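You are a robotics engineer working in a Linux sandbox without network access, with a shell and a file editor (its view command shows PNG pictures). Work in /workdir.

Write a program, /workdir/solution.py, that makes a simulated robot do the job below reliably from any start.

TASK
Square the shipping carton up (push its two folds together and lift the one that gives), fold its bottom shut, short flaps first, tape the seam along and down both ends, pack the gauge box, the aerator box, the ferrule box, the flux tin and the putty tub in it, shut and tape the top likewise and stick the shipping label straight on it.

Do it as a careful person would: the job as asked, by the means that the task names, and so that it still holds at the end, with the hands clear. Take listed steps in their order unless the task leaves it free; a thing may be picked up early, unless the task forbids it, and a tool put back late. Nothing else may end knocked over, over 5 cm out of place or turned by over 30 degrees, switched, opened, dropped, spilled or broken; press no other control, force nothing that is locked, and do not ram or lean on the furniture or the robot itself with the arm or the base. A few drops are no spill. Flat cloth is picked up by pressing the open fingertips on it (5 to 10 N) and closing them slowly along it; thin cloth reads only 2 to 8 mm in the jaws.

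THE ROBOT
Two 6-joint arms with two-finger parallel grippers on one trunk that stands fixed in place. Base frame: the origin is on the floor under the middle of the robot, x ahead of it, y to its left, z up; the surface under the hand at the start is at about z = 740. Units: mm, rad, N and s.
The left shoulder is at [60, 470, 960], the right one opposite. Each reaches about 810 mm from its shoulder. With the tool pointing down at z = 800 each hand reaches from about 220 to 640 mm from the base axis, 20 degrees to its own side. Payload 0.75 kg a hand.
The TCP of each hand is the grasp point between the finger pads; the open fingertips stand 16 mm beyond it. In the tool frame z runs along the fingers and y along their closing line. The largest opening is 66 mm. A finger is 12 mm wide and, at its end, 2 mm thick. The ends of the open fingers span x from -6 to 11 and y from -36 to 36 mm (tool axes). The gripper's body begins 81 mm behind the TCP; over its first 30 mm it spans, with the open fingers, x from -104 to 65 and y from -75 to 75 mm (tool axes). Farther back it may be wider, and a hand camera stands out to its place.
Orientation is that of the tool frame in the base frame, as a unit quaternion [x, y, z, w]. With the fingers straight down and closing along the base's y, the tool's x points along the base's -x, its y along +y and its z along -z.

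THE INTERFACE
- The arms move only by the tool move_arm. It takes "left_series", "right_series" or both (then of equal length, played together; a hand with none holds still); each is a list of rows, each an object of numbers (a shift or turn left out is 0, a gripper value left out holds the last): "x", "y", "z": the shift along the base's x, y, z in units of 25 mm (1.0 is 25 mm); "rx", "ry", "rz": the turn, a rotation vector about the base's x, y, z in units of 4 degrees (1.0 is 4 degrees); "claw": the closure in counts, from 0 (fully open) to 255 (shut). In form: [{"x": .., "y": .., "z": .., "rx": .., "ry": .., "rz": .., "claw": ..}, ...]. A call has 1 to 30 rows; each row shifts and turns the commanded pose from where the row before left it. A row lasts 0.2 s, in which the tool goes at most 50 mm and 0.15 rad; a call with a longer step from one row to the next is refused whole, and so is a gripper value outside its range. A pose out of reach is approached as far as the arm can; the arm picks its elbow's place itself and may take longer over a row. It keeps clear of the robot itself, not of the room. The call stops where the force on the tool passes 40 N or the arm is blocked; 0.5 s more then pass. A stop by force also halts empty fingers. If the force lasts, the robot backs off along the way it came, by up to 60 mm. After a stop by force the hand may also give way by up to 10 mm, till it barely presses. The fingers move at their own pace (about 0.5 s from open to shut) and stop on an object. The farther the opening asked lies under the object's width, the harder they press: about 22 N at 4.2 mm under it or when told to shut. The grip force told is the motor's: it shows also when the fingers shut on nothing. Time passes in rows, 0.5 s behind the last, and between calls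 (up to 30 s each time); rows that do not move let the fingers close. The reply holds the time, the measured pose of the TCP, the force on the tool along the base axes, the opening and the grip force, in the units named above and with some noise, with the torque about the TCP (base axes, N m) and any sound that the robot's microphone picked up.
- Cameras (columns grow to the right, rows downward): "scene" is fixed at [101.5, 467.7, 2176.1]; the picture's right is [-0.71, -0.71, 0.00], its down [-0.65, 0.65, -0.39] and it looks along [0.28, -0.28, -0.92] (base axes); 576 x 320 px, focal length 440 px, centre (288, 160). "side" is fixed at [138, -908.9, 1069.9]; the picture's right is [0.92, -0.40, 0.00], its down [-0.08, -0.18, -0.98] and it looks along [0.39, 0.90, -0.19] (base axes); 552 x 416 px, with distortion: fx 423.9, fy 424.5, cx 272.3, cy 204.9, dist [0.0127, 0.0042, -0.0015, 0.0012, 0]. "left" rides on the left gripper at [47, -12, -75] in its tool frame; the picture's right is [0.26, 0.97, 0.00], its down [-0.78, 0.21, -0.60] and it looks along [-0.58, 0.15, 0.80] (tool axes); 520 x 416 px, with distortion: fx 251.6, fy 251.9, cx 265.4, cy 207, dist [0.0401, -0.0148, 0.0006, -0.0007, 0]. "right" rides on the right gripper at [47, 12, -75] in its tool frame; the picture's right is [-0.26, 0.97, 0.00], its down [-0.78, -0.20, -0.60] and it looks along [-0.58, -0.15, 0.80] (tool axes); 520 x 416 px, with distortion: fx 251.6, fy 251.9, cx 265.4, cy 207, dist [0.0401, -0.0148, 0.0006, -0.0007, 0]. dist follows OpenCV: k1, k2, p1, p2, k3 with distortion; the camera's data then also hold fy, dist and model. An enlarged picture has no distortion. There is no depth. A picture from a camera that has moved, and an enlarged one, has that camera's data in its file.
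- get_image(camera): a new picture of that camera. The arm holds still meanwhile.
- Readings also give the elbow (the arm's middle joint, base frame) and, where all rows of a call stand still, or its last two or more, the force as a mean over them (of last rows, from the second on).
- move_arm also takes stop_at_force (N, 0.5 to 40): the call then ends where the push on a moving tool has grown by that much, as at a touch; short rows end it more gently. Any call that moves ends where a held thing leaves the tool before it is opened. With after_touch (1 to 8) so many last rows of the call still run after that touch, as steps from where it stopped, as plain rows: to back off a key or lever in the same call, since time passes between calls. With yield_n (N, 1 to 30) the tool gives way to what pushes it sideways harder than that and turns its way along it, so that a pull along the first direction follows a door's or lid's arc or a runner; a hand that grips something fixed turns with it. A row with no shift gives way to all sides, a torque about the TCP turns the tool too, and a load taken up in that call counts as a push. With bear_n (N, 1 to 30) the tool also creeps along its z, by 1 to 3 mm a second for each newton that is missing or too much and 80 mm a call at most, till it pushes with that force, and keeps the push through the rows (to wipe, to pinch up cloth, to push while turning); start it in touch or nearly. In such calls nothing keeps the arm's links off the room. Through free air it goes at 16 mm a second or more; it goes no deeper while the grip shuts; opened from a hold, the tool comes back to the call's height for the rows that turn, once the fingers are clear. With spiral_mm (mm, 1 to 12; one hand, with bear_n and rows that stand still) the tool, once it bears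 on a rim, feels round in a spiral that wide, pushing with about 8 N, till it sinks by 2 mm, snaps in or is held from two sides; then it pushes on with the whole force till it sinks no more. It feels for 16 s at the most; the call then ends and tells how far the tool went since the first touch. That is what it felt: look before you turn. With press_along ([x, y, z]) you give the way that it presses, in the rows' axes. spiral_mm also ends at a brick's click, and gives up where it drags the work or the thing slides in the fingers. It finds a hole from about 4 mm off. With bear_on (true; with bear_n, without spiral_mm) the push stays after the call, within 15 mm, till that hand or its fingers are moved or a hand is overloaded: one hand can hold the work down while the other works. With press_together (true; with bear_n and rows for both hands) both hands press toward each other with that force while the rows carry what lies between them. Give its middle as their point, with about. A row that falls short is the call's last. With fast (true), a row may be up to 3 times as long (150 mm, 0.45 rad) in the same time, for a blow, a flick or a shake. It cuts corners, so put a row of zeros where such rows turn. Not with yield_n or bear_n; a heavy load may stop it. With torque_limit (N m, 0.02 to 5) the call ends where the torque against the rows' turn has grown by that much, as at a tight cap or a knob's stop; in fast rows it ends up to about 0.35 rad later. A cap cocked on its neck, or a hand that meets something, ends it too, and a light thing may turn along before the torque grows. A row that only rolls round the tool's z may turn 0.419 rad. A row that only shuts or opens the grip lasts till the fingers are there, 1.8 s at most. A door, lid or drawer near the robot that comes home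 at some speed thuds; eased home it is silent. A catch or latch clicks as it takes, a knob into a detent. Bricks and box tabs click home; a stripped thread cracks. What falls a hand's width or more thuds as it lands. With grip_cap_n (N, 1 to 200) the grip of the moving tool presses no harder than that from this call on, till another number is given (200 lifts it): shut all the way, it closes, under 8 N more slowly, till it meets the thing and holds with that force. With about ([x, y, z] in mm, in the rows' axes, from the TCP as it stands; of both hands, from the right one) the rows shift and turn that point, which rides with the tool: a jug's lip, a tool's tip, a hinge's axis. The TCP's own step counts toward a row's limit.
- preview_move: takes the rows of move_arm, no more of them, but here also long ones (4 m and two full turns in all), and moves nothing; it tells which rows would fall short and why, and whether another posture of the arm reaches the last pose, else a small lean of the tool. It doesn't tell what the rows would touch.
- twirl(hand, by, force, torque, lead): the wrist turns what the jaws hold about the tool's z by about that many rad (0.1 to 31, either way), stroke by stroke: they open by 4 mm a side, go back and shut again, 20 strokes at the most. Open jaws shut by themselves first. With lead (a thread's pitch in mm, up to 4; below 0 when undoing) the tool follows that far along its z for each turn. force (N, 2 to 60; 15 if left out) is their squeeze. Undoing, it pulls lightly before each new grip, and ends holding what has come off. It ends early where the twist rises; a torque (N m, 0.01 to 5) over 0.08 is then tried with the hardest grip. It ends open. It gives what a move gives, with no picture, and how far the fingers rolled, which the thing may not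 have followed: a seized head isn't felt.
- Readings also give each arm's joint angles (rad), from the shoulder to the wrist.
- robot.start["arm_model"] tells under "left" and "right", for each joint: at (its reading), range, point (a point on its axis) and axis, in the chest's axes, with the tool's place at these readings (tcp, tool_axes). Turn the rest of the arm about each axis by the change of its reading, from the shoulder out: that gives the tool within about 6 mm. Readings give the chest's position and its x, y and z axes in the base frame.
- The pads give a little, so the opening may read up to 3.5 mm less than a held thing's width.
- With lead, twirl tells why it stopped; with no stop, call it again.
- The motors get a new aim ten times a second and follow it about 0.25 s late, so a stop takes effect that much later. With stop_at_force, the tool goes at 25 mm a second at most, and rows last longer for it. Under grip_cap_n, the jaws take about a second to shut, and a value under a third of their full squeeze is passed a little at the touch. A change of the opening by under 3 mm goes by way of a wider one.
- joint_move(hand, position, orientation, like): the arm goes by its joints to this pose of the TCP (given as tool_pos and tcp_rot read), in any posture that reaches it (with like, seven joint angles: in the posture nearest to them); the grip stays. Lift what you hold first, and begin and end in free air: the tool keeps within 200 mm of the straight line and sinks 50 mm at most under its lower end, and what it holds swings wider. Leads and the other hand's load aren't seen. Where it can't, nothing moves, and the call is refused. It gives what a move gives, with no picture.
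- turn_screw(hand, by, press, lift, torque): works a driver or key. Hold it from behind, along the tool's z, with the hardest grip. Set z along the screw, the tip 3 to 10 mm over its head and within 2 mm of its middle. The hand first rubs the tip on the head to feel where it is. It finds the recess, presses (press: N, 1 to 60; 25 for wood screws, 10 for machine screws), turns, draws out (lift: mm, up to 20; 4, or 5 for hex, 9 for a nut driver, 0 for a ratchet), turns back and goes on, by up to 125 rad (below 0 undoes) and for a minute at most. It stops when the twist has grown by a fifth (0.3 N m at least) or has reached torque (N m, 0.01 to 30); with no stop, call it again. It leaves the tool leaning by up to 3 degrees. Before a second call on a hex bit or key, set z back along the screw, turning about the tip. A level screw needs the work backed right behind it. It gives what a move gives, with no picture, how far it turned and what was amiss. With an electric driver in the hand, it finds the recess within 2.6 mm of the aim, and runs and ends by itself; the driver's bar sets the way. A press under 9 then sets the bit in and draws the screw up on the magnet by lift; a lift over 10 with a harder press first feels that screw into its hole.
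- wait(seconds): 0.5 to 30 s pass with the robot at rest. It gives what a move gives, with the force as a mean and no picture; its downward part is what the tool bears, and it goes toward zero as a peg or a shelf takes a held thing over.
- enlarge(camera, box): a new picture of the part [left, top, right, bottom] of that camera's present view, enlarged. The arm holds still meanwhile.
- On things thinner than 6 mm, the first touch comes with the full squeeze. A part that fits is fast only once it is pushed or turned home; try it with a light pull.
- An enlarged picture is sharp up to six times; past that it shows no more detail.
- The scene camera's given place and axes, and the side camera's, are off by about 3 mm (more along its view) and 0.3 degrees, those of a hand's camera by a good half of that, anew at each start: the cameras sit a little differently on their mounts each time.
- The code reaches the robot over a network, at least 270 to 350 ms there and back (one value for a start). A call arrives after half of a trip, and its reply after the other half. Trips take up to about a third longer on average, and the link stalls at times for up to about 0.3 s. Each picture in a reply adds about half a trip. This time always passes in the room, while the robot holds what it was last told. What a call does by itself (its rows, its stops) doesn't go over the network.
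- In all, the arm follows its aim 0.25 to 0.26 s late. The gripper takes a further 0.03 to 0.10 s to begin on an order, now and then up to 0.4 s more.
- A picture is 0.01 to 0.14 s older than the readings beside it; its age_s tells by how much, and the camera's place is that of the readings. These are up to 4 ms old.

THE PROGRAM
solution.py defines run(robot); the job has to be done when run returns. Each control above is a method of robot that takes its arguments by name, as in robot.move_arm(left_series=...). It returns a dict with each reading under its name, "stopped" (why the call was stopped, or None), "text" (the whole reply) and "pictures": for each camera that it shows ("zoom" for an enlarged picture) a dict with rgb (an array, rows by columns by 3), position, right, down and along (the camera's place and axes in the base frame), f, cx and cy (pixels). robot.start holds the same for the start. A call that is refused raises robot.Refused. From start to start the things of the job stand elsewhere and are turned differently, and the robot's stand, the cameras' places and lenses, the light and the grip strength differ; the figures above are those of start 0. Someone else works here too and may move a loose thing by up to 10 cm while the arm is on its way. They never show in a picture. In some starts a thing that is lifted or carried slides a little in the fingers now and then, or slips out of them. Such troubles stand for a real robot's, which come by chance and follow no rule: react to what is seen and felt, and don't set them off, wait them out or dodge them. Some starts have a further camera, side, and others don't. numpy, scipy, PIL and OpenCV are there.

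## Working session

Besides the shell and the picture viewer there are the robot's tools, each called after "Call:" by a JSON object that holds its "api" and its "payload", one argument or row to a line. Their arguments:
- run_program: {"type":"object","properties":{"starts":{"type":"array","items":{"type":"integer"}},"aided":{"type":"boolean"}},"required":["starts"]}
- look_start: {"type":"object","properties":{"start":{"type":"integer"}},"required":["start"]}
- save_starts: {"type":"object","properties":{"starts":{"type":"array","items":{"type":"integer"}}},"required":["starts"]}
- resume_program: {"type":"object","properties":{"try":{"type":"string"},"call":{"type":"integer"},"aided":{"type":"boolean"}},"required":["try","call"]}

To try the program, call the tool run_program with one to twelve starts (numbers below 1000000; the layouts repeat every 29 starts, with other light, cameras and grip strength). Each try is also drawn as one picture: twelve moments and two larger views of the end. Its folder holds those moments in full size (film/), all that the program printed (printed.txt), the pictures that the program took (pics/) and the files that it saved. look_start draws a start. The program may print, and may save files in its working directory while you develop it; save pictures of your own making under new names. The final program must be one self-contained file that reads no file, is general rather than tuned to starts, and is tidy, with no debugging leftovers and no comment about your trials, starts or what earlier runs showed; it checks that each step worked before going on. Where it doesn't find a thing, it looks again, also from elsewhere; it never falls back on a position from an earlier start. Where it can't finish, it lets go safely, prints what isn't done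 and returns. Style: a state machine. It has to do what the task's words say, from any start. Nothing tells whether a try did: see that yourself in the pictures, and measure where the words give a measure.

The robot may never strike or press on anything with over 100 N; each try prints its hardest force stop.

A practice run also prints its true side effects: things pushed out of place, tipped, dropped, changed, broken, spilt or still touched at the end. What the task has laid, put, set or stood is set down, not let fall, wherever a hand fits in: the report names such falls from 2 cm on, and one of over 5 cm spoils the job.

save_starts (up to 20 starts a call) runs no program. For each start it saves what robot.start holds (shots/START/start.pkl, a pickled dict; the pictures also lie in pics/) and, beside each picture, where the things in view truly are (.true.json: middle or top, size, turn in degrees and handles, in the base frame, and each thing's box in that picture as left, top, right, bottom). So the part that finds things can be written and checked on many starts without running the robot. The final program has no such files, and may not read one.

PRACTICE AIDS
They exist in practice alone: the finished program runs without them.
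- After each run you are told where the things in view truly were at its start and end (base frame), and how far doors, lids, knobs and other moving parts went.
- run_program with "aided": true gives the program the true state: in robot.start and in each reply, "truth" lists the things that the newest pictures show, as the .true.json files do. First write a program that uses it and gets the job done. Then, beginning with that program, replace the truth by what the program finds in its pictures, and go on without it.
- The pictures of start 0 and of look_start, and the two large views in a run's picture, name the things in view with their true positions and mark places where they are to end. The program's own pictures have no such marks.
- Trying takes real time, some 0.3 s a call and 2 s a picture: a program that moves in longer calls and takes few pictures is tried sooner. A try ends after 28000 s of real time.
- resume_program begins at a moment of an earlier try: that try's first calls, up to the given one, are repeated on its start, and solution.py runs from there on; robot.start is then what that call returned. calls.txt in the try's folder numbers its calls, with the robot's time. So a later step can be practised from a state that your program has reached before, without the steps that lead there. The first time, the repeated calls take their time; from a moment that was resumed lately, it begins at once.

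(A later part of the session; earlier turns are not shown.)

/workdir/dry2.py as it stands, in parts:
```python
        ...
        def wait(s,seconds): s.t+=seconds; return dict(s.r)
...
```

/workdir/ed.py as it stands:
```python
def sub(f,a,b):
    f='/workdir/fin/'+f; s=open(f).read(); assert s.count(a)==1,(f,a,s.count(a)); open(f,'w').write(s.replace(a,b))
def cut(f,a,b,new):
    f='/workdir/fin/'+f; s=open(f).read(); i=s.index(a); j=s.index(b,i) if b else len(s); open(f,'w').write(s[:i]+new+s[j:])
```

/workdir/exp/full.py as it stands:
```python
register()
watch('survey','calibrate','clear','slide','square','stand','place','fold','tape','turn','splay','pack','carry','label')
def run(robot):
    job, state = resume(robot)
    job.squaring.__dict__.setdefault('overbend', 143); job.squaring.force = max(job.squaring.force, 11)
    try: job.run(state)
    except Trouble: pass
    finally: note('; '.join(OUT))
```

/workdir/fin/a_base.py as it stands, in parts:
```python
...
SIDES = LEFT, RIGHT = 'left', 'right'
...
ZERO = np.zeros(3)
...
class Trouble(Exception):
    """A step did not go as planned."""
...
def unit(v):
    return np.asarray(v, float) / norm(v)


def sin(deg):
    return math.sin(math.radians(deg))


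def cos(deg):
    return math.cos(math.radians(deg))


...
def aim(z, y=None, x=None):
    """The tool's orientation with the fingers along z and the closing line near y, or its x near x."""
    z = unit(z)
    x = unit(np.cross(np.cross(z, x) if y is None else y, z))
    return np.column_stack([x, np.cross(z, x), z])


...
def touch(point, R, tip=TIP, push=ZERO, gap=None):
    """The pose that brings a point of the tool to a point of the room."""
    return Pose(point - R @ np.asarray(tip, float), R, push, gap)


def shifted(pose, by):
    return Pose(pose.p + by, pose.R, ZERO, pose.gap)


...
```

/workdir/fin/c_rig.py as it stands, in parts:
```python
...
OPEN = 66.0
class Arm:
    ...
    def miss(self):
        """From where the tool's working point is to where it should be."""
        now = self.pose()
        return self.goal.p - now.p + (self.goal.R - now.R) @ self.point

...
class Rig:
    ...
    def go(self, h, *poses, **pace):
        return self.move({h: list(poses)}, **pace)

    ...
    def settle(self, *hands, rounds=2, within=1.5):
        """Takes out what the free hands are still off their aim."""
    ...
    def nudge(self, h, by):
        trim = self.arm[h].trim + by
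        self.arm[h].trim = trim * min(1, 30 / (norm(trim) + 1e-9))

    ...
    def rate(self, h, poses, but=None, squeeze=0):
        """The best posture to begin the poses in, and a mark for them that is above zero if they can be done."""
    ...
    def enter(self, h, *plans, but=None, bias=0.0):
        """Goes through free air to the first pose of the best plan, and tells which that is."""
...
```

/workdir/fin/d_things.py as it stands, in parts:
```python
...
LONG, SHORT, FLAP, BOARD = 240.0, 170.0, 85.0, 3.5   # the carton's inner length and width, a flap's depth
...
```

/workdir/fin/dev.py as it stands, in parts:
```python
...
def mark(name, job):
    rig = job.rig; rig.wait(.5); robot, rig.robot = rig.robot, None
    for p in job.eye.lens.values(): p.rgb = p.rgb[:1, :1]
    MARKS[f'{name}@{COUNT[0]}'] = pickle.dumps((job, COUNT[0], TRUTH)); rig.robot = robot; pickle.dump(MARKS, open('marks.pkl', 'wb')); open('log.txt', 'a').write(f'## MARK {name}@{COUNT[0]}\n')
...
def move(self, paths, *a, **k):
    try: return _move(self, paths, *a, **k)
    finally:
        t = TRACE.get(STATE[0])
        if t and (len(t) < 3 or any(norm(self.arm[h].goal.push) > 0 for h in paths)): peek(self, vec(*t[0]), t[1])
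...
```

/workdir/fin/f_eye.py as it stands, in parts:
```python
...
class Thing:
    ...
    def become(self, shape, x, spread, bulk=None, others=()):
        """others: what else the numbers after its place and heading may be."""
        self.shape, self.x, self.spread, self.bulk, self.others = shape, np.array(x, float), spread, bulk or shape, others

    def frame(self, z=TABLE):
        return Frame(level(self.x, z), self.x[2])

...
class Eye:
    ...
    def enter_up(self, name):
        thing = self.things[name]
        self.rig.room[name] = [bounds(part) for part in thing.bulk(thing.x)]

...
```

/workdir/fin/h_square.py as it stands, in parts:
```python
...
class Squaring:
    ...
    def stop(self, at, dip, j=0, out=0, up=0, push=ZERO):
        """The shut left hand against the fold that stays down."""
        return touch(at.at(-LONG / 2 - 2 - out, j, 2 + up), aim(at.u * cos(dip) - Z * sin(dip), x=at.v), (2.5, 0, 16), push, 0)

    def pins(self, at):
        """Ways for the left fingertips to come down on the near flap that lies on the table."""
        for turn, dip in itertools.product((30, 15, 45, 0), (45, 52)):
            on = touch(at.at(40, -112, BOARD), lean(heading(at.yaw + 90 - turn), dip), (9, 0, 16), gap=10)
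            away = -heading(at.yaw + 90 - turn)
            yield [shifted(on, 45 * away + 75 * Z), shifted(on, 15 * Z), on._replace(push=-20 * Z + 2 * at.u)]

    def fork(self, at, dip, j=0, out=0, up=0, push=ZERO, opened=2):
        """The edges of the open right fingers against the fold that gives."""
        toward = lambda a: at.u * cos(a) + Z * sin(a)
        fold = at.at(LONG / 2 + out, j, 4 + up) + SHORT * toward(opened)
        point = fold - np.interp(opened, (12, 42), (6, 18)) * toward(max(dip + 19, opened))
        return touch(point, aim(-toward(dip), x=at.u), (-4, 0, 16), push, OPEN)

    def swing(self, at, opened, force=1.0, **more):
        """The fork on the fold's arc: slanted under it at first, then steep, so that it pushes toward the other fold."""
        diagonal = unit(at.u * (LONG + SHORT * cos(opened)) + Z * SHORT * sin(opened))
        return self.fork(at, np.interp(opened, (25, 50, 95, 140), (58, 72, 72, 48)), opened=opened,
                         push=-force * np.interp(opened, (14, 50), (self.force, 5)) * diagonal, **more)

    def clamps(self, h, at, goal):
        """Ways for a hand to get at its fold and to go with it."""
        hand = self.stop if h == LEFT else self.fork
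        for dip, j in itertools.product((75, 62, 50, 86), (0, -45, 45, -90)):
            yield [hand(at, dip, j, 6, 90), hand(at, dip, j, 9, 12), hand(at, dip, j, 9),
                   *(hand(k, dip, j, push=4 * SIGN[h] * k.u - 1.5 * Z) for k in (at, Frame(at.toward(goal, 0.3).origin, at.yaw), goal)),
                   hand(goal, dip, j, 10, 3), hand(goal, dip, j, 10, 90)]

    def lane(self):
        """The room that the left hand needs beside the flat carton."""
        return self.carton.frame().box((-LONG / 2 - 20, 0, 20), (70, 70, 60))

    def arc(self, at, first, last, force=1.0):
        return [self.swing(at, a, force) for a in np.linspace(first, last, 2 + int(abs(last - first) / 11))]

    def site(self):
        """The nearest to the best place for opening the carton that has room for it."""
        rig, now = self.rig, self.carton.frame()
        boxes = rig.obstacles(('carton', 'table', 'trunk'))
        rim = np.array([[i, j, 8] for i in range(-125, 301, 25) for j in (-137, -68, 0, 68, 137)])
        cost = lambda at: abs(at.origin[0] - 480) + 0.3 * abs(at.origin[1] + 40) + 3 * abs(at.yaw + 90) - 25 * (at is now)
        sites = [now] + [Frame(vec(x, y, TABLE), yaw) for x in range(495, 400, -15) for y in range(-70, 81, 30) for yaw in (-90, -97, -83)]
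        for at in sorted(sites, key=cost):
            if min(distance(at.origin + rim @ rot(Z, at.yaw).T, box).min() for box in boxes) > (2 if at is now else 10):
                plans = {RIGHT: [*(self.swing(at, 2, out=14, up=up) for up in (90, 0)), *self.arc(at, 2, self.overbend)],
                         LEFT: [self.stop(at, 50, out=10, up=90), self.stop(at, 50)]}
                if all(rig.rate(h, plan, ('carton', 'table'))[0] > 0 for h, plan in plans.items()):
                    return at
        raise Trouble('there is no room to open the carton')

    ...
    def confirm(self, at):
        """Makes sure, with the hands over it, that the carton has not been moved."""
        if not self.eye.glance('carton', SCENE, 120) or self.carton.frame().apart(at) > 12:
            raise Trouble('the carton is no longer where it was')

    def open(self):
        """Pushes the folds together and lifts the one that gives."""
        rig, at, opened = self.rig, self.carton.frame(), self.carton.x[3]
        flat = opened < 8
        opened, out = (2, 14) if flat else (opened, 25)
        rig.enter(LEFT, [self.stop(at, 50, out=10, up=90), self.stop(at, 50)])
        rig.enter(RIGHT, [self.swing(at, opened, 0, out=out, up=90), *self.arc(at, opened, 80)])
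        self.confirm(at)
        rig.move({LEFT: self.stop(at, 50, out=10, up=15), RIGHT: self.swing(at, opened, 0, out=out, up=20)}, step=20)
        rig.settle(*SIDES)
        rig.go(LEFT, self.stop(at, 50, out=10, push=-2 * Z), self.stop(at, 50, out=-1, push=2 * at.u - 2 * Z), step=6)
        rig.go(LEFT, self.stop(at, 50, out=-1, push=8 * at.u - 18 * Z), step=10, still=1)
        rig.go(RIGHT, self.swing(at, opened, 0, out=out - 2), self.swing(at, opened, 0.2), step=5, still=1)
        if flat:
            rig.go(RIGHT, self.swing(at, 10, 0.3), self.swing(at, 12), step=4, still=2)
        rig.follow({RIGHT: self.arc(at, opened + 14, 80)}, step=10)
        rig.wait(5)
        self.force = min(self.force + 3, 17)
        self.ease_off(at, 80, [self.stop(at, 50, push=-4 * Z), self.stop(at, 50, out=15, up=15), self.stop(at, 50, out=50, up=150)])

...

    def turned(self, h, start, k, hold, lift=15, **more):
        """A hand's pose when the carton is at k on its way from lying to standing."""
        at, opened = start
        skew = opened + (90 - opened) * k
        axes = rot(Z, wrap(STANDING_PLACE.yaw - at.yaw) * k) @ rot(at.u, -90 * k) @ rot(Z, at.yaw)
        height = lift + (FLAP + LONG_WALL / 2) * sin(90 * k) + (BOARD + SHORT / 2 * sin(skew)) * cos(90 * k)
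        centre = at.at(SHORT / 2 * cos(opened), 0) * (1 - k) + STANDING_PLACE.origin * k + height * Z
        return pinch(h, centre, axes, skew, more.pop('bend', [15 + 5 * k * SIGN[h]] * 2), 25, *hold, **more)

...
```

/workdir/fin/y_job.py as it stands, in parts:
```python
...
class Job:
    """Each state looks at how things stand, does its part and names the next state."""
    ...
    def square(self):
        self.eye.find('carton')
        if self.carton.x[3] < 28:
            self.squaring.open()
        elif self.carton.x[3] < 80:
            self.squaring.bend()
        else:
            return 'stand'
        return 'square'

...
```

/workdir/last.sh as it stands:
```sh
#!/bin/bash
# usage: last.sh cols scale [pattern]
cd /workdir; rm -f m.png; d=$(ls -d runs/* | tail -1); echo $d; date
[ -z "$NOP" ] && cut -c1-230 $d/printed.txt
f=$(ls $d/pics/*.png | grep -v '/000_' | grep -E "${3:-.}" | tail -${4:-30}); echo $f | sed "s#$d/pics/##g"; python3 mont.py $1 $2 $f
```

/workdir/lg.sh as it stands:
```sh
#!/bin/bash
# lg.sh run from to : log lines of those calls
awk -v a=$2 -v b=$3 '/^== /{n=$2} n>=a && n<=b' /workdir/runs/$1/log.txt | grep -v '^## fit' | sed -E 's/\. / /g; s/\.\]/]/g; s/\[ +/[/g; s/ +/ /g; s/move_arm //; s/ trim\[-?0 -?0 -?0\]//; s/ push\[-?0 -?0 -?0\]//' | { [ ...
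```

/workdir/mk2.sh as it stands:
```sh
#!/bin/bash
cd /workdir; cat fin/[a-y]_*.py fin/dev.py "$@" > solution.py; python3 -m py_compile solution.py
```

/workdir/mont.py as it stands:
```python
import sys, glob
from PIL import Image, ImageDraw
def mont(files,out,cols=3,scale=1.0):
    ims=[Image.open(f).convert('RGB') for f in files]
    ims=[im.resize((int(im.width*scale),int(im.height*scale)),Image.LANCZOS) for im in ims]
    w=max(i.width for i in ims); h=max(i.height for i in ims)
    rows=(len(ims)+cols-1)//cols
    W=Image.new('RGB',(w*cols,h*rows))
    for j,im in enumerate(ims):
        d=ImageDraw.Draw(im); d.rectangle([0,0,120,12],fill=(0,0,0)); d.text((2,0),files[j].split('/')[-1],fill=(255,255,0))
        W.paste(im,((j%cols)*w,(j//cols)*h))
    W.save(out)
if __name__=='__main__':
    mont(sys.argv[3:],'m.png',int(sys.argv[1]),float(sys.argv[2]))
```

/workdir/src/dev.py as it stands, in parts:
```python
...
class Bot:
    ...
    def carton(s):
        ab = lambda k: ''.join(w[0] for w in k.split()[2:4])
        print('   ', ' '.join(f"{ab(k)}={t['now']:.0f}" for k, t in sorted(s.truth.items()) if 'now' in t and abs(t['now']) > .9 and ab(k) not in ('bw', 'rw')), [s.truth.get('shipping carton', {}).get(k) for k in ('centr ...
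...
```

View /workdir/runs/054_start6/film.png

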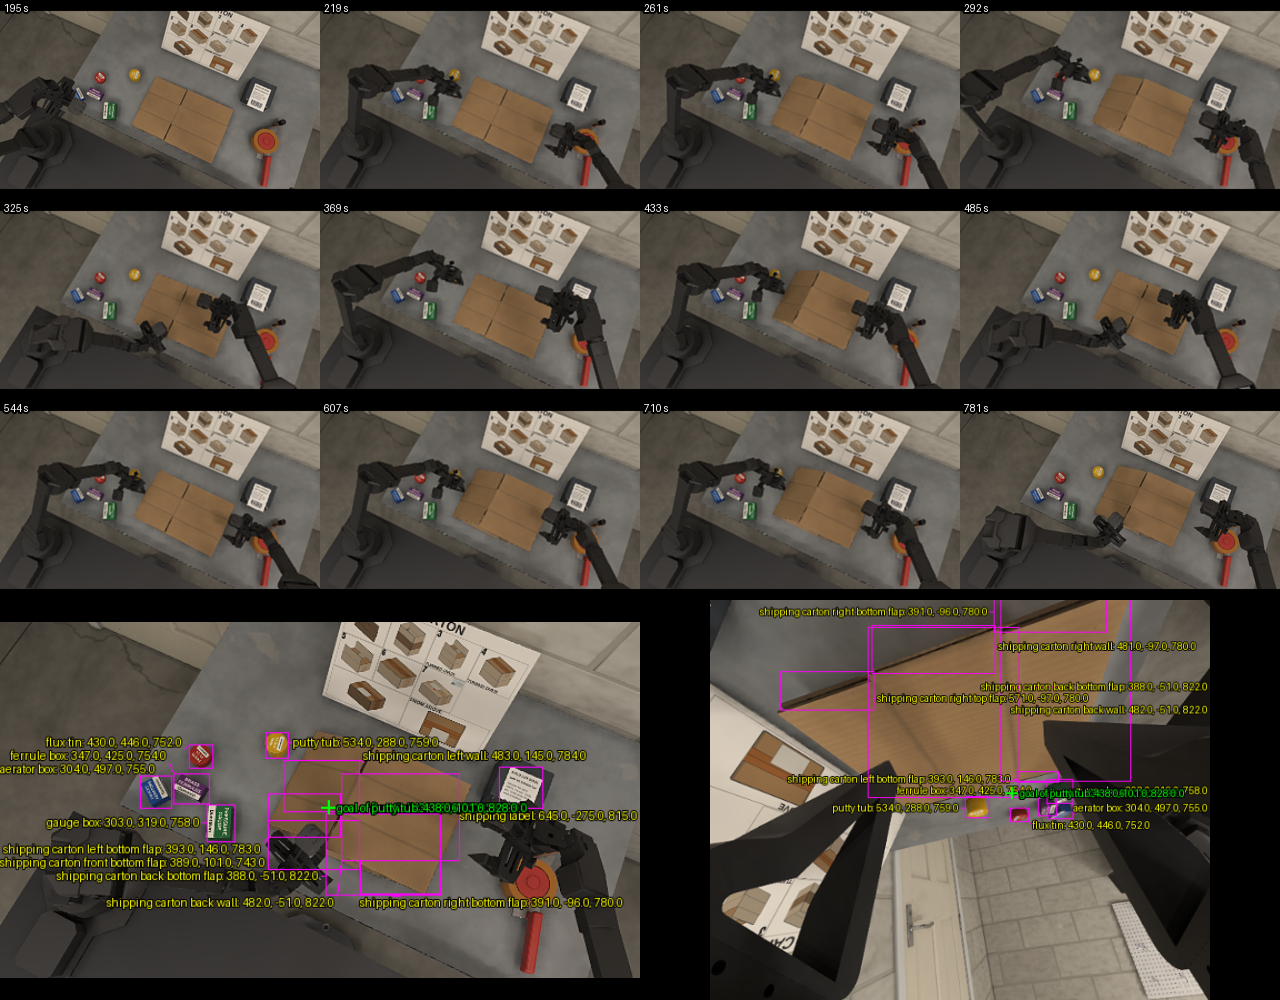

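```bash
cd /workdir && python3 - <<'E'
from ed import *
f='h_square.py'
cut(f,'    def pins(','    def clamps','''    def fork(self, at, dip, j=0, out=0, up=0, push=ZERO, opened=2):
        """The edges of the open right fingers against the fold that gives."""
        toward = lambda a: at.u * cos(a) + Z * sin(a)
        fold = at.at(LONG / 2 + out, j, 4 + up) + SHORT * toward(opened)
        return touch(fold - 7 * toward(dip + 19), aim(-toward(dip), x=at.u), (-4, 0, 16), push, OPEN)

    def lifting(self, at, opened, force=1.0, **more):
        """The fork on the fold's arc: slanted under it at first, then steep, so that it pushes toward the other fold."""
        diagonal = unit(at.u * (LONG + SHORT * cos(opened)) + Z * SHORT * sin(opened))
        return self.fork(at, np.interp(opened, (25, 50), (58, 72)), opened=opened,
                         push=-force * np.interp(opened, (14, 50), (self.force, 6)) * diagonal, **more)

    def cradle(self, at, opened, roll, force=1.0, back=0):
        """The right fingertips on both sides of the raised fold. Near square they press down, so that the table holds the carton."""
        dip = np.interp(opened, (90, 140), (45, 62))
        gap = min(28 / (sin(dip) + cos(dip) / math.tan(math.radians(max(opened, dip)))), 60)
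        way, across = at.u * cos(dip) + Z * sin(dip), Z * cos(dip) - at.u * sin(dip)
        upper = at.at(LONG / 2 + SHORT * cos(opened) - 25, 0, 2 * BOARD + SHORT * sin(opened))
        along, down = (np.interp(opened, (25, 60, 84, 100, 143), k) for k in ((11, 8, 7, 4, 1), (2, 4, 16, 10, 6)))
        return touch(upper - gap / 2 * across + back * way, aim(-way, x=roll * at.v), (2.5, 0, 16),
                     -force * (along * at.u + down * Z), OPEN if back else gap)

''')
cut(f,'    def arc(','    def site','''    def arc(self, first, last):
        return np.linspace(first, last, 2 + int(abs(last - first) / 11))

    def stops(self, at):
        return [self.stop(at, 50, out=40, up=200), self.stop(at, 50, out=10, up=90), self.stop(at, 50, out=10, up=15)]

    def lifts(self, at):
        return [self.lifting(at, 2, 0, out=14, up=up) for up in (90, 20, 0)] + [self.lifting(at, a) for a in self.arc(14, 76)]

    def cradles(self, at, opened, roll):
        ready = self.cradle(at, opened, roll, 0, 45)
        return [shifted(ready, 50 * Z), ready] + [self.cradle(at, a, roll) for a in self.arc(opened, self.overbend)]

''')
cut(f,'                plans = {RIGHT: [*(self.swing','                    return at','''                mark = lambda h, plan: rig.rate(h, plan, ('carton', 'table'))[0]
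                if (mark(LEFT, self.stops(at)) > 0 and mark(RIGHT, self.lifts(at)) > 0
                        and max(mark(RIGHT, self.cradles(at, 22, roll)) for roll in (1, -1)) > 0):
''')
cut(f,'    def open(self)','    def turned(','''    def brace(self, at, ready):
        """Brings the right hand to a pose, and stands the left on the table against its fold."""
        rig = self.rig
        rig.enter(LEFT, self.stops(at)[1:])
        self.confirm(at)
        rig.move({LEFT: self.stops(at)[-1], RIGHT: ready}, step=20)
        rig.settle(*SIDES)
        rig.go(LEFT, self.stop(at, 50, out=10, push=-2 * Z), self.stop(at, 50, out=-1, push=2 * at.u - 2 * Z), step=6)
        rig.go(LEFT, self.stop(at, 50, out=-1, push=8 * at.u - 18 * Z), step=10, still=1)

    def expect(self, at, opened):
        self.carton.become(lying_carton, (*at.origin[:2], at.yaw, opened), (20, 20, 5, 12), others=(85, 55, 25, 2))
        self.eye.enter_up('carton')

    def open(self):
        """Pushes the folds together and lifts the one that gives."""
        rig, at = self.rig, self.carton.frame()
        high, over, down, *arc = plan = self.lifts(at)
        rig.enter(RIGHT, plan)
        self.brace(at, over)
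        rig.go(RIGHT, down, self.lifting(at, 2, 0.2), step=5, still=1)
        rig.go(RIGHT, self.lifting(at, 10, 0.3), self.lifting(at, 12), step=4, still=2)
        self.force = min(self.force + 3, 17)
        rig.go(RIGHT, *arc, step=10, must=False)
        rig.wait(10)
        self.expect(at, 30)
        rig.move({RIGHT: [self.lifting(at, a, 0) for a in self.arc(65, 22)], LEFT: self.stop(at, 50, push=-4 * Z)}, step=12)
        rig.move({RIGHT: [self.lifting(at, 22, 0, out=30, up=up) for up in (10, 90)], LEFT: self.stops(at)[:0:-1]}, step=25)

    def bend(self):
        """Pushes the opened carton far past square, since its creases give a third of that back."""
        rig, at, opened = self.rig, self.carton.frame(), self.carton.x[3]
        roll = (1, -1)[rig.enter(RIGHT, *(self.cradles(at, opened, roll) for roll in (1, -1)), but=('carton',))]
        cradle = lambda a, *more: self.cradle(at, a, roll, *more)
        if opened < 76:
            self.brace(at, cradle(opened, 0, 45))
            rig.go(RIGHT, cradle(opened, 0, 12), cradle(opened, 0.3), *map(cradle, self.arc(opened + 5, 83)), step=8, still=1)
            rig.go(LEFT, self.stop(at, 50, out=8, push=-2 * Z), *self.stops(at)[::-1], step=15)
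        else:
            self.confirm(at)
            rig.go(RIGHT, cradle(opened, 0, 45), step=20)
            rig.settle(RIGHT)
            rig.go(RIGHT, cradle(opened, 0, 12), cradle(opened, 0.3), cradle(opened), step=8)
        rig.go(RIGHT, *map(cradle, self.arc(92, self.overbend)), step=10, still=1)
        for _ in range(2):
            rig.nudge(RIGHT, rig.arm[RIGHT].miss() * Z)
            rig.go(RIGHT, cradle(self.overbend), still=1)
        rig.wait(12)
        self.expect(at, 87)
        rig.go(RIGHT, *(cradle(a, 0) for a in self.arc(self.overbend - 8, 85)), cradle(80, 0, 45),
               shifted(cradle(80, 0, 45), 40 * Z), step=15)

''')
sub('y_job.py','self.carton.x[3] < 28','self.carton.x[3] < 15')
E
cat >> exp/full.py <<'E'
TRACE['square'] = (430, 0, 820), 330, 'push'
_sq = Job.square; N = [0]
def square(self):
    N[0] += 1
    if N[0] > 4: raise Trouble('loop')
    return _sq(self)
Job.square = square
E
python3 dry2.py 6 0 & python3 dry2.py 15 7; wait; ./mk2.sh exp/full.py
```

```text
JUMP square
JUMP stand
JUMP turn
JUMP splay
JUMP carry
JUMP carry
JUMP label
JUMP label
15 t1089 pu[423, 397] fe[415, 313] site[488, -7, -87] neglsquare neglsquare negrturn negrcarry negrlabel | square(r:gun=2 swingl=-0.10) stand(swingl=-0.10) turn(swingr=-0.10) splay(swingr=-0.10) carry(swingr=-0.10) label(swingr=-0.10)
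JUMP turn
JUMP splay
JUMP carry
JUMP carry
6 t1090 fe[351, 419] site[450, 50, -97] negrturn negrcarry | square(l:putty=-13) tape(limr=-0.03) turn(swingr=-0.10) splay(swingr=-0.10) carry(swingr=-0.10) tape2(limr=-0.03)
JUMP clear
JUMP clear
JUMP square
JUMP stand
JUMP turn
JUMP splay
JUMP carry
JUMP carry
7 t1118 fe[401, 315] ae[329, 483] neglclear site[480, 20, -97] neglsquare neglsquare negrturn negrcarry | clear(swingl=-0.10) square(swingl=-0.10) stand(swingl=-0.10) turn(swingr=-0.10) splay(swingr=-0.10) carry(swingr=-0.10)
JUMP square
JUMP stand
JUMP turn
JUMP splay
JUMP carry
JUMP carry
0 t1115 pu[340, 398] fe[476, 470] site[480, 20, -97] neglsquare neglsquare negrturn negrcarry | square(swingl=-0.10) stand(swingl=-0.10) turn(swingr=-0.10) splay(swingr=-0.10) carry(swingr=-0.10)
```

Call:
{"api": "resume_program", "payload": {
  "try": "047_start6",
  "call": 98,
  "aided": true
}}

```text
start 6: the program ran to its end; ended at 456 s after 106 calls; force stops 0; side effects: sold carton left bottom is still touched; sold carton right bottom is still touched; picture: runs/055_start6/film.png
truly, at the start (base frame, mm): shipping carton middle [425.0, 85.0, 742.0], turned -90.0 degrees; gauge box middle [303.0, 319.0, 758.0], turned -156.0 degrees; shipping carton inside top [380.0, 85.0, 828.0], turned -90.0 degrees; aerator box middle [304.0, 497.0, 755.0], turned 56.0 degrees; ferrule box middle [638.0, 124.0, 754.0], turned -123.0 degrees; flux tin middle [430.0, 446.0, 752.0], turned 71.0 degrees; putty tub middle [513.0, 296.0, 759.0], turned 10.0 degrees; shipping label middle [645.0, -275.0, 815.0], turned -90.0 degrees; shipping carton back bottom flap middle [331.0, -85.0, 752.0], turned to 0.0 degrees (shut 90.0, open 0.0); shipping carton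 front bottom flap middle [331.0, 85.0, 742.0], turned to 0.0 degrees (shut 90.0, open 0.0); shipping carton left bottom flap middle [335.0, 120.0, 749.0], turned to 0.0 degrees (shut 90.0, open 0.0); shipping carton right bottom flap middle [335.0, -120.0, 745.0], turned to -0.0 degrees (shut 90.0, open 0.0); shipping carton back wall middle [425.0, -85.0, 752.0], turned to 178.0 degrees (shut 90.0, open 0.0); shipping carton left wall middle [425.0, 120.0, 749.0], turned to 2.0 degrees (shut 90.0, open 0.0); shipping carton right wall middle [425.0, -120.0, 745.0], turned to 2.0 degrees (shut 90.0, open 0.0); shipping carton back top flap middle [519.0, -85.0, 752.0], turned to 0.0 degrees (shut 90.0, open 0.0)
truly, at the end (base frame, mm): shipping carton middle [333.0, -178.0, 876.0], turned -25.0 degrees; gauge box middle [303.0, 319.0, 758.0], turned -156.0 degrees; shipping carton inside top [370.0, -99.0, 921.0], turned -25.0 degrees; aerator box middle [304.0, 497.0, 755.0], turned 56.0 degrees; ferrule box middle [347.0, 425.0, 754.0], turned -91.0 degrees; flux tin middle [430.0, 446.0, 752.0], turned 71.0 degrees; putty tub middle [513.0, 298.0, 759.0], turned 10.0 degrees; shipping label middle [645.0, -275.0, 815.0], turned -90.0 degrees; shipping carton left bottom flap middle [290.0, -70.0, 966.0], turned to 3.2 degrees (shut 90.0, open 0.0); shipping carton right bottom flap middle [508.0, -173.0, 966.0], turned to 0.6 degrees (shut 90.0, open 0.0); shipping carton left wall middle [289.0, -68.0, 876.0], turned to 65.8 degrees (shut 90.0, open 0.0); shipping carton right wall middle [508.0, -173.0, 876.0], turned to 65.8 degrees (shut 90.0, open 0.0); shipping carton front bottom flap middle [333.0, -177.0, 970.0], turned to 0.8 degrees (shut 90.0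, open 0.0); shipping carton back bottom flap middle [463.0, -66.0, 970.0], turned to 3.7 degrees (shut 90.0, open 0.0); shipping carton back wall middle [464.0, -64.0, 876.0], turned to 114.2 degrees (shut 90.0, open 0.0); shipping carton left top flap middle [288.0, -67.0, 787.0], turned to -1.2 degrees (shut 90.0, open 0.0)
truly, parts that move: shipping carton back bottom flap turns from 90 (shut) to 0 (open) degrees: 0 at the start, 0 to 4.3 on the way, 3.7 at the end; shipping carton front bottom flap turns from 90 (shut) to 0 (open) degrees: 0 at the start, 0 to 1.2 on the way, 0.8 at the end; shipping carton left bottom flap turns from 90 (shut) to 0 (open) degrees: 0 at the start, -19.9 to 3.2 on the way, 3.2 at the end; shipping carton right bottom flap turns from 90 (shut) to 0 (open) degrees: -0 at the start, -14.4 to 2 on the way, 0.6 at the end; shipping carton back wall turns from 90 (shut) to 0 (open) degrees: 178 at the start, 45 to 178 on the way, 114.2 at the end; shipping carton left wall turns from 90 (shut) to 0 (open) degrees: 2 at the start, 2 to 135 on the way, 65.8 at the end; shipping carton right wall turns from 90 (shut) to 0 (open) degrees: 2 at the start, 2 to 135 on the way, 65.8 at the end; shipping carton back top flap turns from 90 (shut) to 0 (open) degrees: 0 at the start, 0 to 0.1 on the way, 0.1 at the end
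[98] resumed 047_start6 square@98 0.9
[122] square > square cpu1 [433, 86, -90, 30] lw=20 [[425.0, 85.0, 742.0], -92.0, 0]
[148] square > square cpu1 [434, 83, -93, 87] lw=94 [[424.0, 18.0, 742.0], -91.0, 0]
[150] square > stand cpu0 [432, 20, -91, 94] lw=94 [[424.0, 18.0, 742.0], -91.0, 0]
[168] stand > place cpu1 [380, -30, -90, 88, -5, -5, 0, 0] bb=4 fb=1 lb=-6 lw=89 rb=-1 [[424.0, 18.0, 742.0], -91.0, 0]
[186] place > place cpu1 [405, -95, -28, 88, -6, -2, -1, 5] bb=4 fb=1 ft=1 lb=-6 lw=90 rb=-2 [[362.0, -173.0, 876.0], -29.0, 90]
[190] place > fold cpu0 [412, -96, -29, 90, -8, -1, 1, 5] bb=4 fb=1 ft=1 lb=-6 lw=90 rb=-2 [[362.0, -173.0, 876.0], -29.0, 90]
[204] TROUBLE fold a move was cut short: stopped in row 8 (right hand): the arm was blocked (hand on something outside); the comman bb=4 ft=1 lb=3 lt=-1 lw=66 [[333.0, -178.0, 876.0], -25.0, 90]
[204]
```

```bash
cd /workdir && ./lg.sh 055_start6 110 204 | cut -c1-290; NOP=1 ./last.sh 4 0.65 zoom 24
```

```text
110 enlarge side |## lw=2 [[425.0, 85.0, 742.0], -90.0, 0]
111 4 l t223.3 | l p[432 203 740] miss[-0 4 2] r2 trim[1 -1 -5] F[-1 9 19] push[-0 -8 -18] w0.0
112 enlarge side |## lw=2 [[425.0, 85.0, 742.0], -90.0, 0]
113 9 r t226.5 | r p[442 -212 746] miss[-11 6 -5] r2 trim[1 -1 -12] F[-6 -10 8] push[0 2 -0] w65.8
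114 enlarge side |## lw=2 [[425.0, 85.0, 742.0], -90.0, 0]
115 14 r t230.7 | r p[436 -205 770] miss[-4 3 1] r2 trim[1 -1 -12] F[2 -14 -5] push[0 11 -1] w66.0
116 enlarge side |## lw=10 [[425.0, 85.0, 742.0], -90.0, 0]
117 25 r t237.2 | r p[437 -76 909] miss[-5 -3 -8] r2 trim[1 -1 -12] F[-4 -9 6] push[0 5 -3] w65.9
118 enlarge side |## lw=78 [[424.0, 84.0, 743.0], -92.0, 1]
119 wait t248.5
120 16 rl t252.6 | l p[435 207 740] miss[-3 1 2] r1 trim[1 -1 -5] F[-2 0 6] push[-0 -0 -4] w0.0 | r p[435 -197 799] miss[-3 3 -0] r1 trim[1 -1 -12] F[1 0 3] w66.0
121 enlarge side |## lw=20 [[425.0, 85.0, 742.0], -92.0, 0]
122 6 rl t255.5 | l p[430 218 829] miss[2 -0 3] r2 trim[1 -1 -5] F[2 -2 -5] w0.0 | r p[433 -224 889] miss[-2 1 0] r1 trim[1 -1 -12] F[-0 0 -5] w66.0 |## square > square cpu1 [433, 86, -90, 30] lw=20 [[425.0, 85.0, 742.0], -92.0, 0]
123 wait t256.9 |## MARK square@123
124 enlarge scene |## spot carton True [434 83.3 -93.4 21.3] true [426.0, 84.0, 742.0] -93.0
125 15 r t261.6 | r p[555 -356 889] miss[-0 0 -11] r2 F[9 4 -2] w66.0
126 joint_move t263.5 | r p[589 -243 974] miss[-33 -112 -96] r41 F[2 2 2] w66.0
127 15 r t267.4 | r p[415 -206 882] miss[1 -1 -1] r0 F[6 3 -3] w66.0
128 3 l t268.9 | l p[460 217 840] miss[0 0 -6] r1 F[-7 -0 2] w0.0
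129 enlarge scene |## spot carton True [434.3 84.2 -93.5 20.5] true [426.0, 84.0, 742.0] -93.0
130 4 lr t271.4 | l p[438 216 764] miss[1 -1 -7] r1 F[1 0 3] w0.0 | r p[413 -209 833] miss[0 1 1] r0 F[2 1 4] w66.0
131 2 l t272.6 | l p[439 216 755] miss[1 -1 2] r2 trim[1 -1 -7] F[-5 3 4] w0.0
132 2 lr t274.0 | l p[441 215 757] miss[-2 -0 0] r2 trim[2 -2 -5] F[-5 2 1] w0.0 | r p[413 -210 832] miss[1 1 2] r1 trim[0 1 1] F[-4 -1 0] w66.0
133 6 l t276.0 | l p[439 200 742] miss[-1 4 -0] r1 trim[2 -2 -5] F[-5 3 3] push[-0 -2 -2] w0.0
134 enlarge side |## lw=20 [[426.0, 84.0, 742.0], -93.0, 0]
135 4 l t278.3 | l p[439 199 740] miss[-0 5 2] r2 trim[2 -2 -5] F[-0 8 18] push[-0 -8 -18] w0.0
136 enlarge side |## lw=20 [[426.0, 84.0, 742.0], -93.0, 0]
137 30 r t285.9 | r p[417 -80 895] miss[7 36 8] r1 trim[0 1 1] F[-8 -12 9] push[0 7 -16] w35.4
138 9 r t289.0 | r p[420 -40 904] miss[3 -5 -1] r1 trim[0 1 1] F[-6 -13 17] push[0 7 -16] w36.1
139 enlarge side |## lw=88 [[427.0, 79.0, 743.0], -94.0, 0]
140 18 l t293.9 | l p[443 243 942] miss[-1 2 0] r2 trim[2 -2 -5] F[1 -0 -5] w0.0
141 22 r t299.2 | r p[437 101 852] miss[-5 -4 -17] r2 trim[0 1 1] F[-7 -14 14] push[0 1 -6] w59.8
142 enlarge side |## lw=135 [[436.0, 108.0, 742.0], -94.0, 0]
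143 2 r t301.0 | r p[439 105 852] miss[-7 -7 -17] r3 trim[0 1 -16] F[-7 -12 23] push[0 1 -6] w60.1
144 enlarge side |## lw=135 [[438.0, 111.0, 742.0], -94.0, 0]
145 2 r t302.9 | r p[441 108 852] miss[-9 -11 -16] r4 trim[0 1 -30] F[7 6 34] push[0 1 -6] w59.0
146 enlarge side |## lw=135 [[440.0, 116.0, 742.0], -94.0, 0]
147 wait t316.4
148 20 r t321.3 | r p[422 -83 943] miss[-0 -1 31] r0 trim[0 1 -30] F[-0 1 -5] w66.2 |## square > square cpu1 [434, 83, -93, 87] lw=94 [[424.0, 18.0, 742.0], -91.0, 0]
149 wait t322.6 |## MARK square@149
150 enlarge scene |## spot carton True [432.4 20.1 -90.9 93.5] true [424.0, 18.0, 742.0] -91.0 |## square > stand cpu0 [432, 20, -91, 94] lw=94 [[424.0, 18.0, 742.0], -91.0, 0]
151 wait t324.8 |## MARK stand@151
152 30 l t331.9 | l p[355 272 889] miss[-38 -112 52] r73 F[4 -6 -2] w0.0
153 16 l t336.0 | l p[317 160 948] miss[-0 0 -7] r1 F[2 -6 -3] w0.0
154 3 l t337.9 | l p[317 160 948] miss[0 0 -7] r1 F[1 -4 -4] w56.1
155 10 r t341.0 | r p[314 42 1021] miss[1 -1 2] r0 F[7 8 -2] w66.2
156 joint_move t342.8 | r p[441 -17 1069] miss[-126 58 -46] r40 F[6 8 -0] w66.2
157 14 r t346.6 | r p[293 -97 933] miss[-1 0 0] r0 F[0 2 3] w66.2
158 3 r t348.4 | r p[293 -97 932] miss[-0 0 1] r0 F[1 1 3] w56.1
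159 enlarge scene |## spot carton True [432.6 17.4 -91.1 94.5] true [424.0, 18.0, 742.0] -91.0
160 4 lr t351.3 | l p[298 160 876] miss[-1 -2 -7] r2 F[1 -0 4] w56.1 | r p[290 -99 864] miss[0 1 2] r0 F[1 1 4] w56.1
161 2 lr t352.6 | l p[296 159 867] miss[1 -1 3] r1 trim[-1 -2 -7] F[-1 4 3] w56.1 | r p[290 -99 863] miss[0 1 2] r1 trim[0 1 2] F[1 -1 -2] w56.1
162 2 lr t353.8 | l p[297 157 870] miss[0 1 -0] r1 trim[-0 -3 -4] F[-0 1 -7] w56.1 | r p[290 -99 864] miss[0 1 1] r1 trim[0 1 4] F[0 -1 -6] w56.1
163 7 lr t356.1 | l p[338 142 848] miss[1 4 -3] r1 trim[-0 -3 -4] F[-2 4 4] w56.1 | r p[337 -89 852] miss[-1 -1 -4] r0 trim[0 1 4] F[-2 -6 4] w56.1
164 6 lr t358.2 | l p[343 155 845] miss[-4 -2 -0] r1 trim[-0 -3 -4] F[1 -3 0] w2.6 | r p[342 -102 851] miss[-5 5 -3] r1 trim[0 1 4] F[2 4 0] w2.9
165 24 lr t364.1 | l p[398 107 985] miss[-1 1 -2] r1 trim[-0 -3 -4] F[-11 7 -3] w2.6 | r p[401 -161 989] miss[-1 1 -5] r0 trim[0 1 4] F[-11 -7 -3] w2.5
166 5 lr t366.0 | l p[399 104 976] miss[-2 4 -10] r2 trim[-0 -3 -4] F[6 -3 14] w2.4 | r p[404 -166 972] miss[-4 6 -6] r1 trim[0 1 4] F[2 -2 6] w2.6
167 3 lr t367.9 | l p[400 107 968] miss[-3 1 -2] r1 trim[-0 -3 -4] F[0 1 3] w44.9 | r p[403 -161 970] miss[-4 1 -3] r1 trim[0 1 4] F[2 1 4] w44.7
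168 4 lr t369.9 | l p[424 121 1014] miss[0 4 -3] r1 trim[-0 -3 -4] F[-12 7 -5] w44.9 | r p[418 -167 1023] miss[0 -2 -5] r0 trim[0 1 4] F[-13 -6 -4] w44.7 |## stand > place cpu1 [380, -30, -90, 88, -5, -5, 0, 0] bb=4 fb=1 lb=-6 lw=89 rb=-1 [[424.0, 18.0, 742.0], -91.0, 0]
169 wait t371.5 |## MARK place@169
170 22 l t376.8 | l p[237 404 993] miss[-1 -2 -7] r2 F[3 -1 2] w44.9
171 21 r t381.9 | r p[218 -398 983] miss[-1 -1 -1] r0 F[3 3 3] w44.7
172 enlarge scene |## spot carton True [380.7 -29.8 -89.6 89.1 -5.7 -1.9 -0.5 4.9] true [286.0, -30.0, 876.0] -89.0
173 15 l t386.5 | l p[393 107 1049] miss[-3 1 -5] r1 F[-4 7 -3] w44.9
174 3 l t388.1 | l p[394 106 1049] miss[-3 2 -6] r2 F[-3 3 -1] w65.9
175 11 r t391.6 | r p[364 -163 1037] miss[-1 0 -1] r0 F[-5 -7 -4] w44.7
176 3 r t393.8 | r p[365 -163 1037] miss[-1 -0 -0] r0 F[1 -0 1] w65.4
177 2 lr t395.0 | l p[377 100 1015] miss[-2 1 -2] r1 F[7 -8 3] w65.9 | r p[371 -160 1011] miss[0 0 0] r0 F[-0 1 3] w65.4
178 2 l t396.3 | l p[375 102 1014] miss[-0 -1 -2] r1 trim[-2 1 -2] F[7 -8 1] w65.9
179 2 l t397.6 | l p[375 100 1013] miss[0 0 -0] r1 trim[-2 -0 -4] F[6 -7 2] w65.9
180 5 lr t399.5 | l p[381 92 971] miss[1 1 -2] r1 trim[-2 -0 -4] F[0 -1 3] w65.9 | r p[387 -152 969] miss[0 -0 0] r1 F[0 1 3] w65.4
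181 3 lr t401.4 | l p[383 97 967] miss[-1 -4 2] r1 trim[-2 -0 -4] F[1 1 5] w2.5 | r p[391 -159 967] miss[-4 6 2] r1 F[-1 -4 3] w2.8
182 18 lr t406.0 | l p[290 -28 982] miss[-2 -1 -2] r1 trim[-2 -0 -4] F[-2 13 -4] w2.6 | r p[522 -150 980] miss[4 -3 -0] r0 F[-14 -5 -5] w2.5
183 2 lr t407.3 | l p[291 -30 981] miss[-3 -0 -2] r1 trim[-4 -2 -7] F[-1 10 -2] w2.6 | r p[524 -150 980] miss[2 -3 -0] r1 trim[4 -3 -0] F[-15 -5 -5] w2.5
184 4 lr t408.9 | l p[292 -30 966] miss[-4 1 -1] r2 trim[-4 -2 -7] F[4 -10 8] w2.6 | r p[526 -151 967] miss[-1 -2 -2] r0 trim[4 -3 -0] F[10 4 9] w2.6
185 3 lr t411.1 | l p[287 -30 964] miss[1 0 1] r2 trim[-4 -2 -7] F[-1 7 -2] w44.7 | r p[525 -150 967] miss[1 -3 -1] r1 trim[4 -3 -0] F[-2 -1 -0] w44.5
186 4 lr t413.0 | l p[269 -34 1019] miss[2 2 -1] r2 trim[-4 -2 -7] F[-3 14 -5] w44.7 | r p[532 -178 1014] miss[-3 3 2] r1 trim[4 -3 -0] F[0 1 -4] w44.5 |## place > place cpu1 [405, -95, -28, 88, -6, -2, -1, 5] bb=4 fb=1 ft=1 lb=-6 lw=90 rb=-2 [[362.0, -173.0, 876.0], -29.0, 90]
187 wait t414.4 |## MARK place@187
188 23 l t419.9 | l p[237 402 992] miss[-1 0 -6] r1 F[3 -3 2] w44.7
189 23 r t425.4 | r p[218 -399 983] miss[-0 1 -1] r0 F[4 1 2] w44.5
190 enlarge scene |## spot carton True [411.9 -95.9 -28.8 89.9 -7.8 -1.2 0.6 5.1] true [362.0, -173.0, 876.0] -29.0 |## place > fold cpu0 [412, -96, -29, 90, -8, -1, 1, 5] bb=4 fb=1 ft=1 lb=-6 lw=90 rb=-2 [[362.0, -173.0, 876.0], -29.0, 90]
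191 wait t427.4 |## MARK fold@191
192 1 l t428.5 | l p[236 402 991] miss[0 -0 -6] r1 F[2 -3 1] w44.7
193 enlarge scene |## spot carton True [411.9 -95.9 -28.8 89.9 -7.8 -1.2 0.6 5.1] true [362.0, -173.0, 876.0] -29.0
194 26 r t435.3 | r p[588 -157 1026] miss[1 1 -2] r0 F[-15 -8 -7] w44.5
195 3 r t436.9 | r p[588 -157 1027] miss[0 1 -3] r0 F[-6 -4 -2] w65.3
196 26 l t443.1 | l p[307 22 1079] miss[1 1 -5] r1 F[-1 8 -3] w44.7
197 3 l t444.7 | l p[307 21 1080] miss[1 2 -6] r1 F[-1 7 -3] w9.5
198 4 lr t446.4 | l p[314 5 1001] miss[-0 1 -6] r1 F[-0 -1 2] w9.5 | r p[586 -157 985] miss[1 -0 4] r0 F[16 8 4] w65.3
199 2 lr t447.7 | l p[314 6 995] miss[-0 1 -0] r1 trim[-0 1 -6] F[-0 -0 3] w9.5 | r p[585 -157 994] miss[1 -0 -6] r1 trim[1 -0 4] F[-6 -4 -5] w65.3
200 2 r t449.0 | r p[587 -157 989] miss[-0 -1 0] r0 trim[2 -1 -2] F[1 2 1] w65.3
201 2 lr t450.3 | l p[328 -3 994] miss[1 1 0] r1 trim[-0 1 -6] F[-5 9 -2] push[1 -0 0] w9.4 | r p[576 -152 984] miss[-3 2 5] r0 trim[2 -1 -2] F[18 6 4] push[-1 0 0] w65.0
202 3 lr t451.9 | l p[331 -24 993] miss[21 10 -7] r3 trim[0 1 -6] F[-20 19 8] push[3 -2 -2] w9.2 | r p[573 -173 985] miss[-26 37 -4] r5 trim[-0 0 1] F[26 -3 5] push[-3 2 -2] w62.4
203 3 lr t453.4 | l p[334 -33 985] miss[33 10 -18] r5 trim[13 7 -10] F[3 -9 -1] push[3 -2 -4] w9.4 | r p[576 -184 989] miss[-50 60 -28] r9 trim[-16 22 -2] F[-10 -5 -3] push[-3 2 -4] w65.7 | !! stopped in row 3 (right hand): the arm was blocked (hand on something outside); the commanded pos
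204 8 lr t456.1 | l p[330 -37 985] miss[37 14 -19] r3 F[-0 -3 0] push[3 -2 -4] w9.4 | r p[575 -179 991] miss[-49 54 -30] r8 F[0 -2 -1] push[-3 2 -4] w65.7 | !! stopped in row 8 (right hand): the arm was blocked (hand on something outside); the commanded pose is now the measured one |## TRO
runs/055_start6
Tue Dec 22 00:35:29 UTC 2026
127_zoom.png 133_zoom.png 138_zoom.png 141_zoom.png 143_zoom.png 145_zoom.png 148_zoom.png 152_zoom.png 155_zoom.png 161_zoom.png 166_zoom.png 168_zoom.png 172_zoom.png 175_zoom.png 177_zoom.png 180_zoom.png 185_zoom.png 195_zoom.png 209_zoom.png 229_zoom.png 232_zoom.png
```

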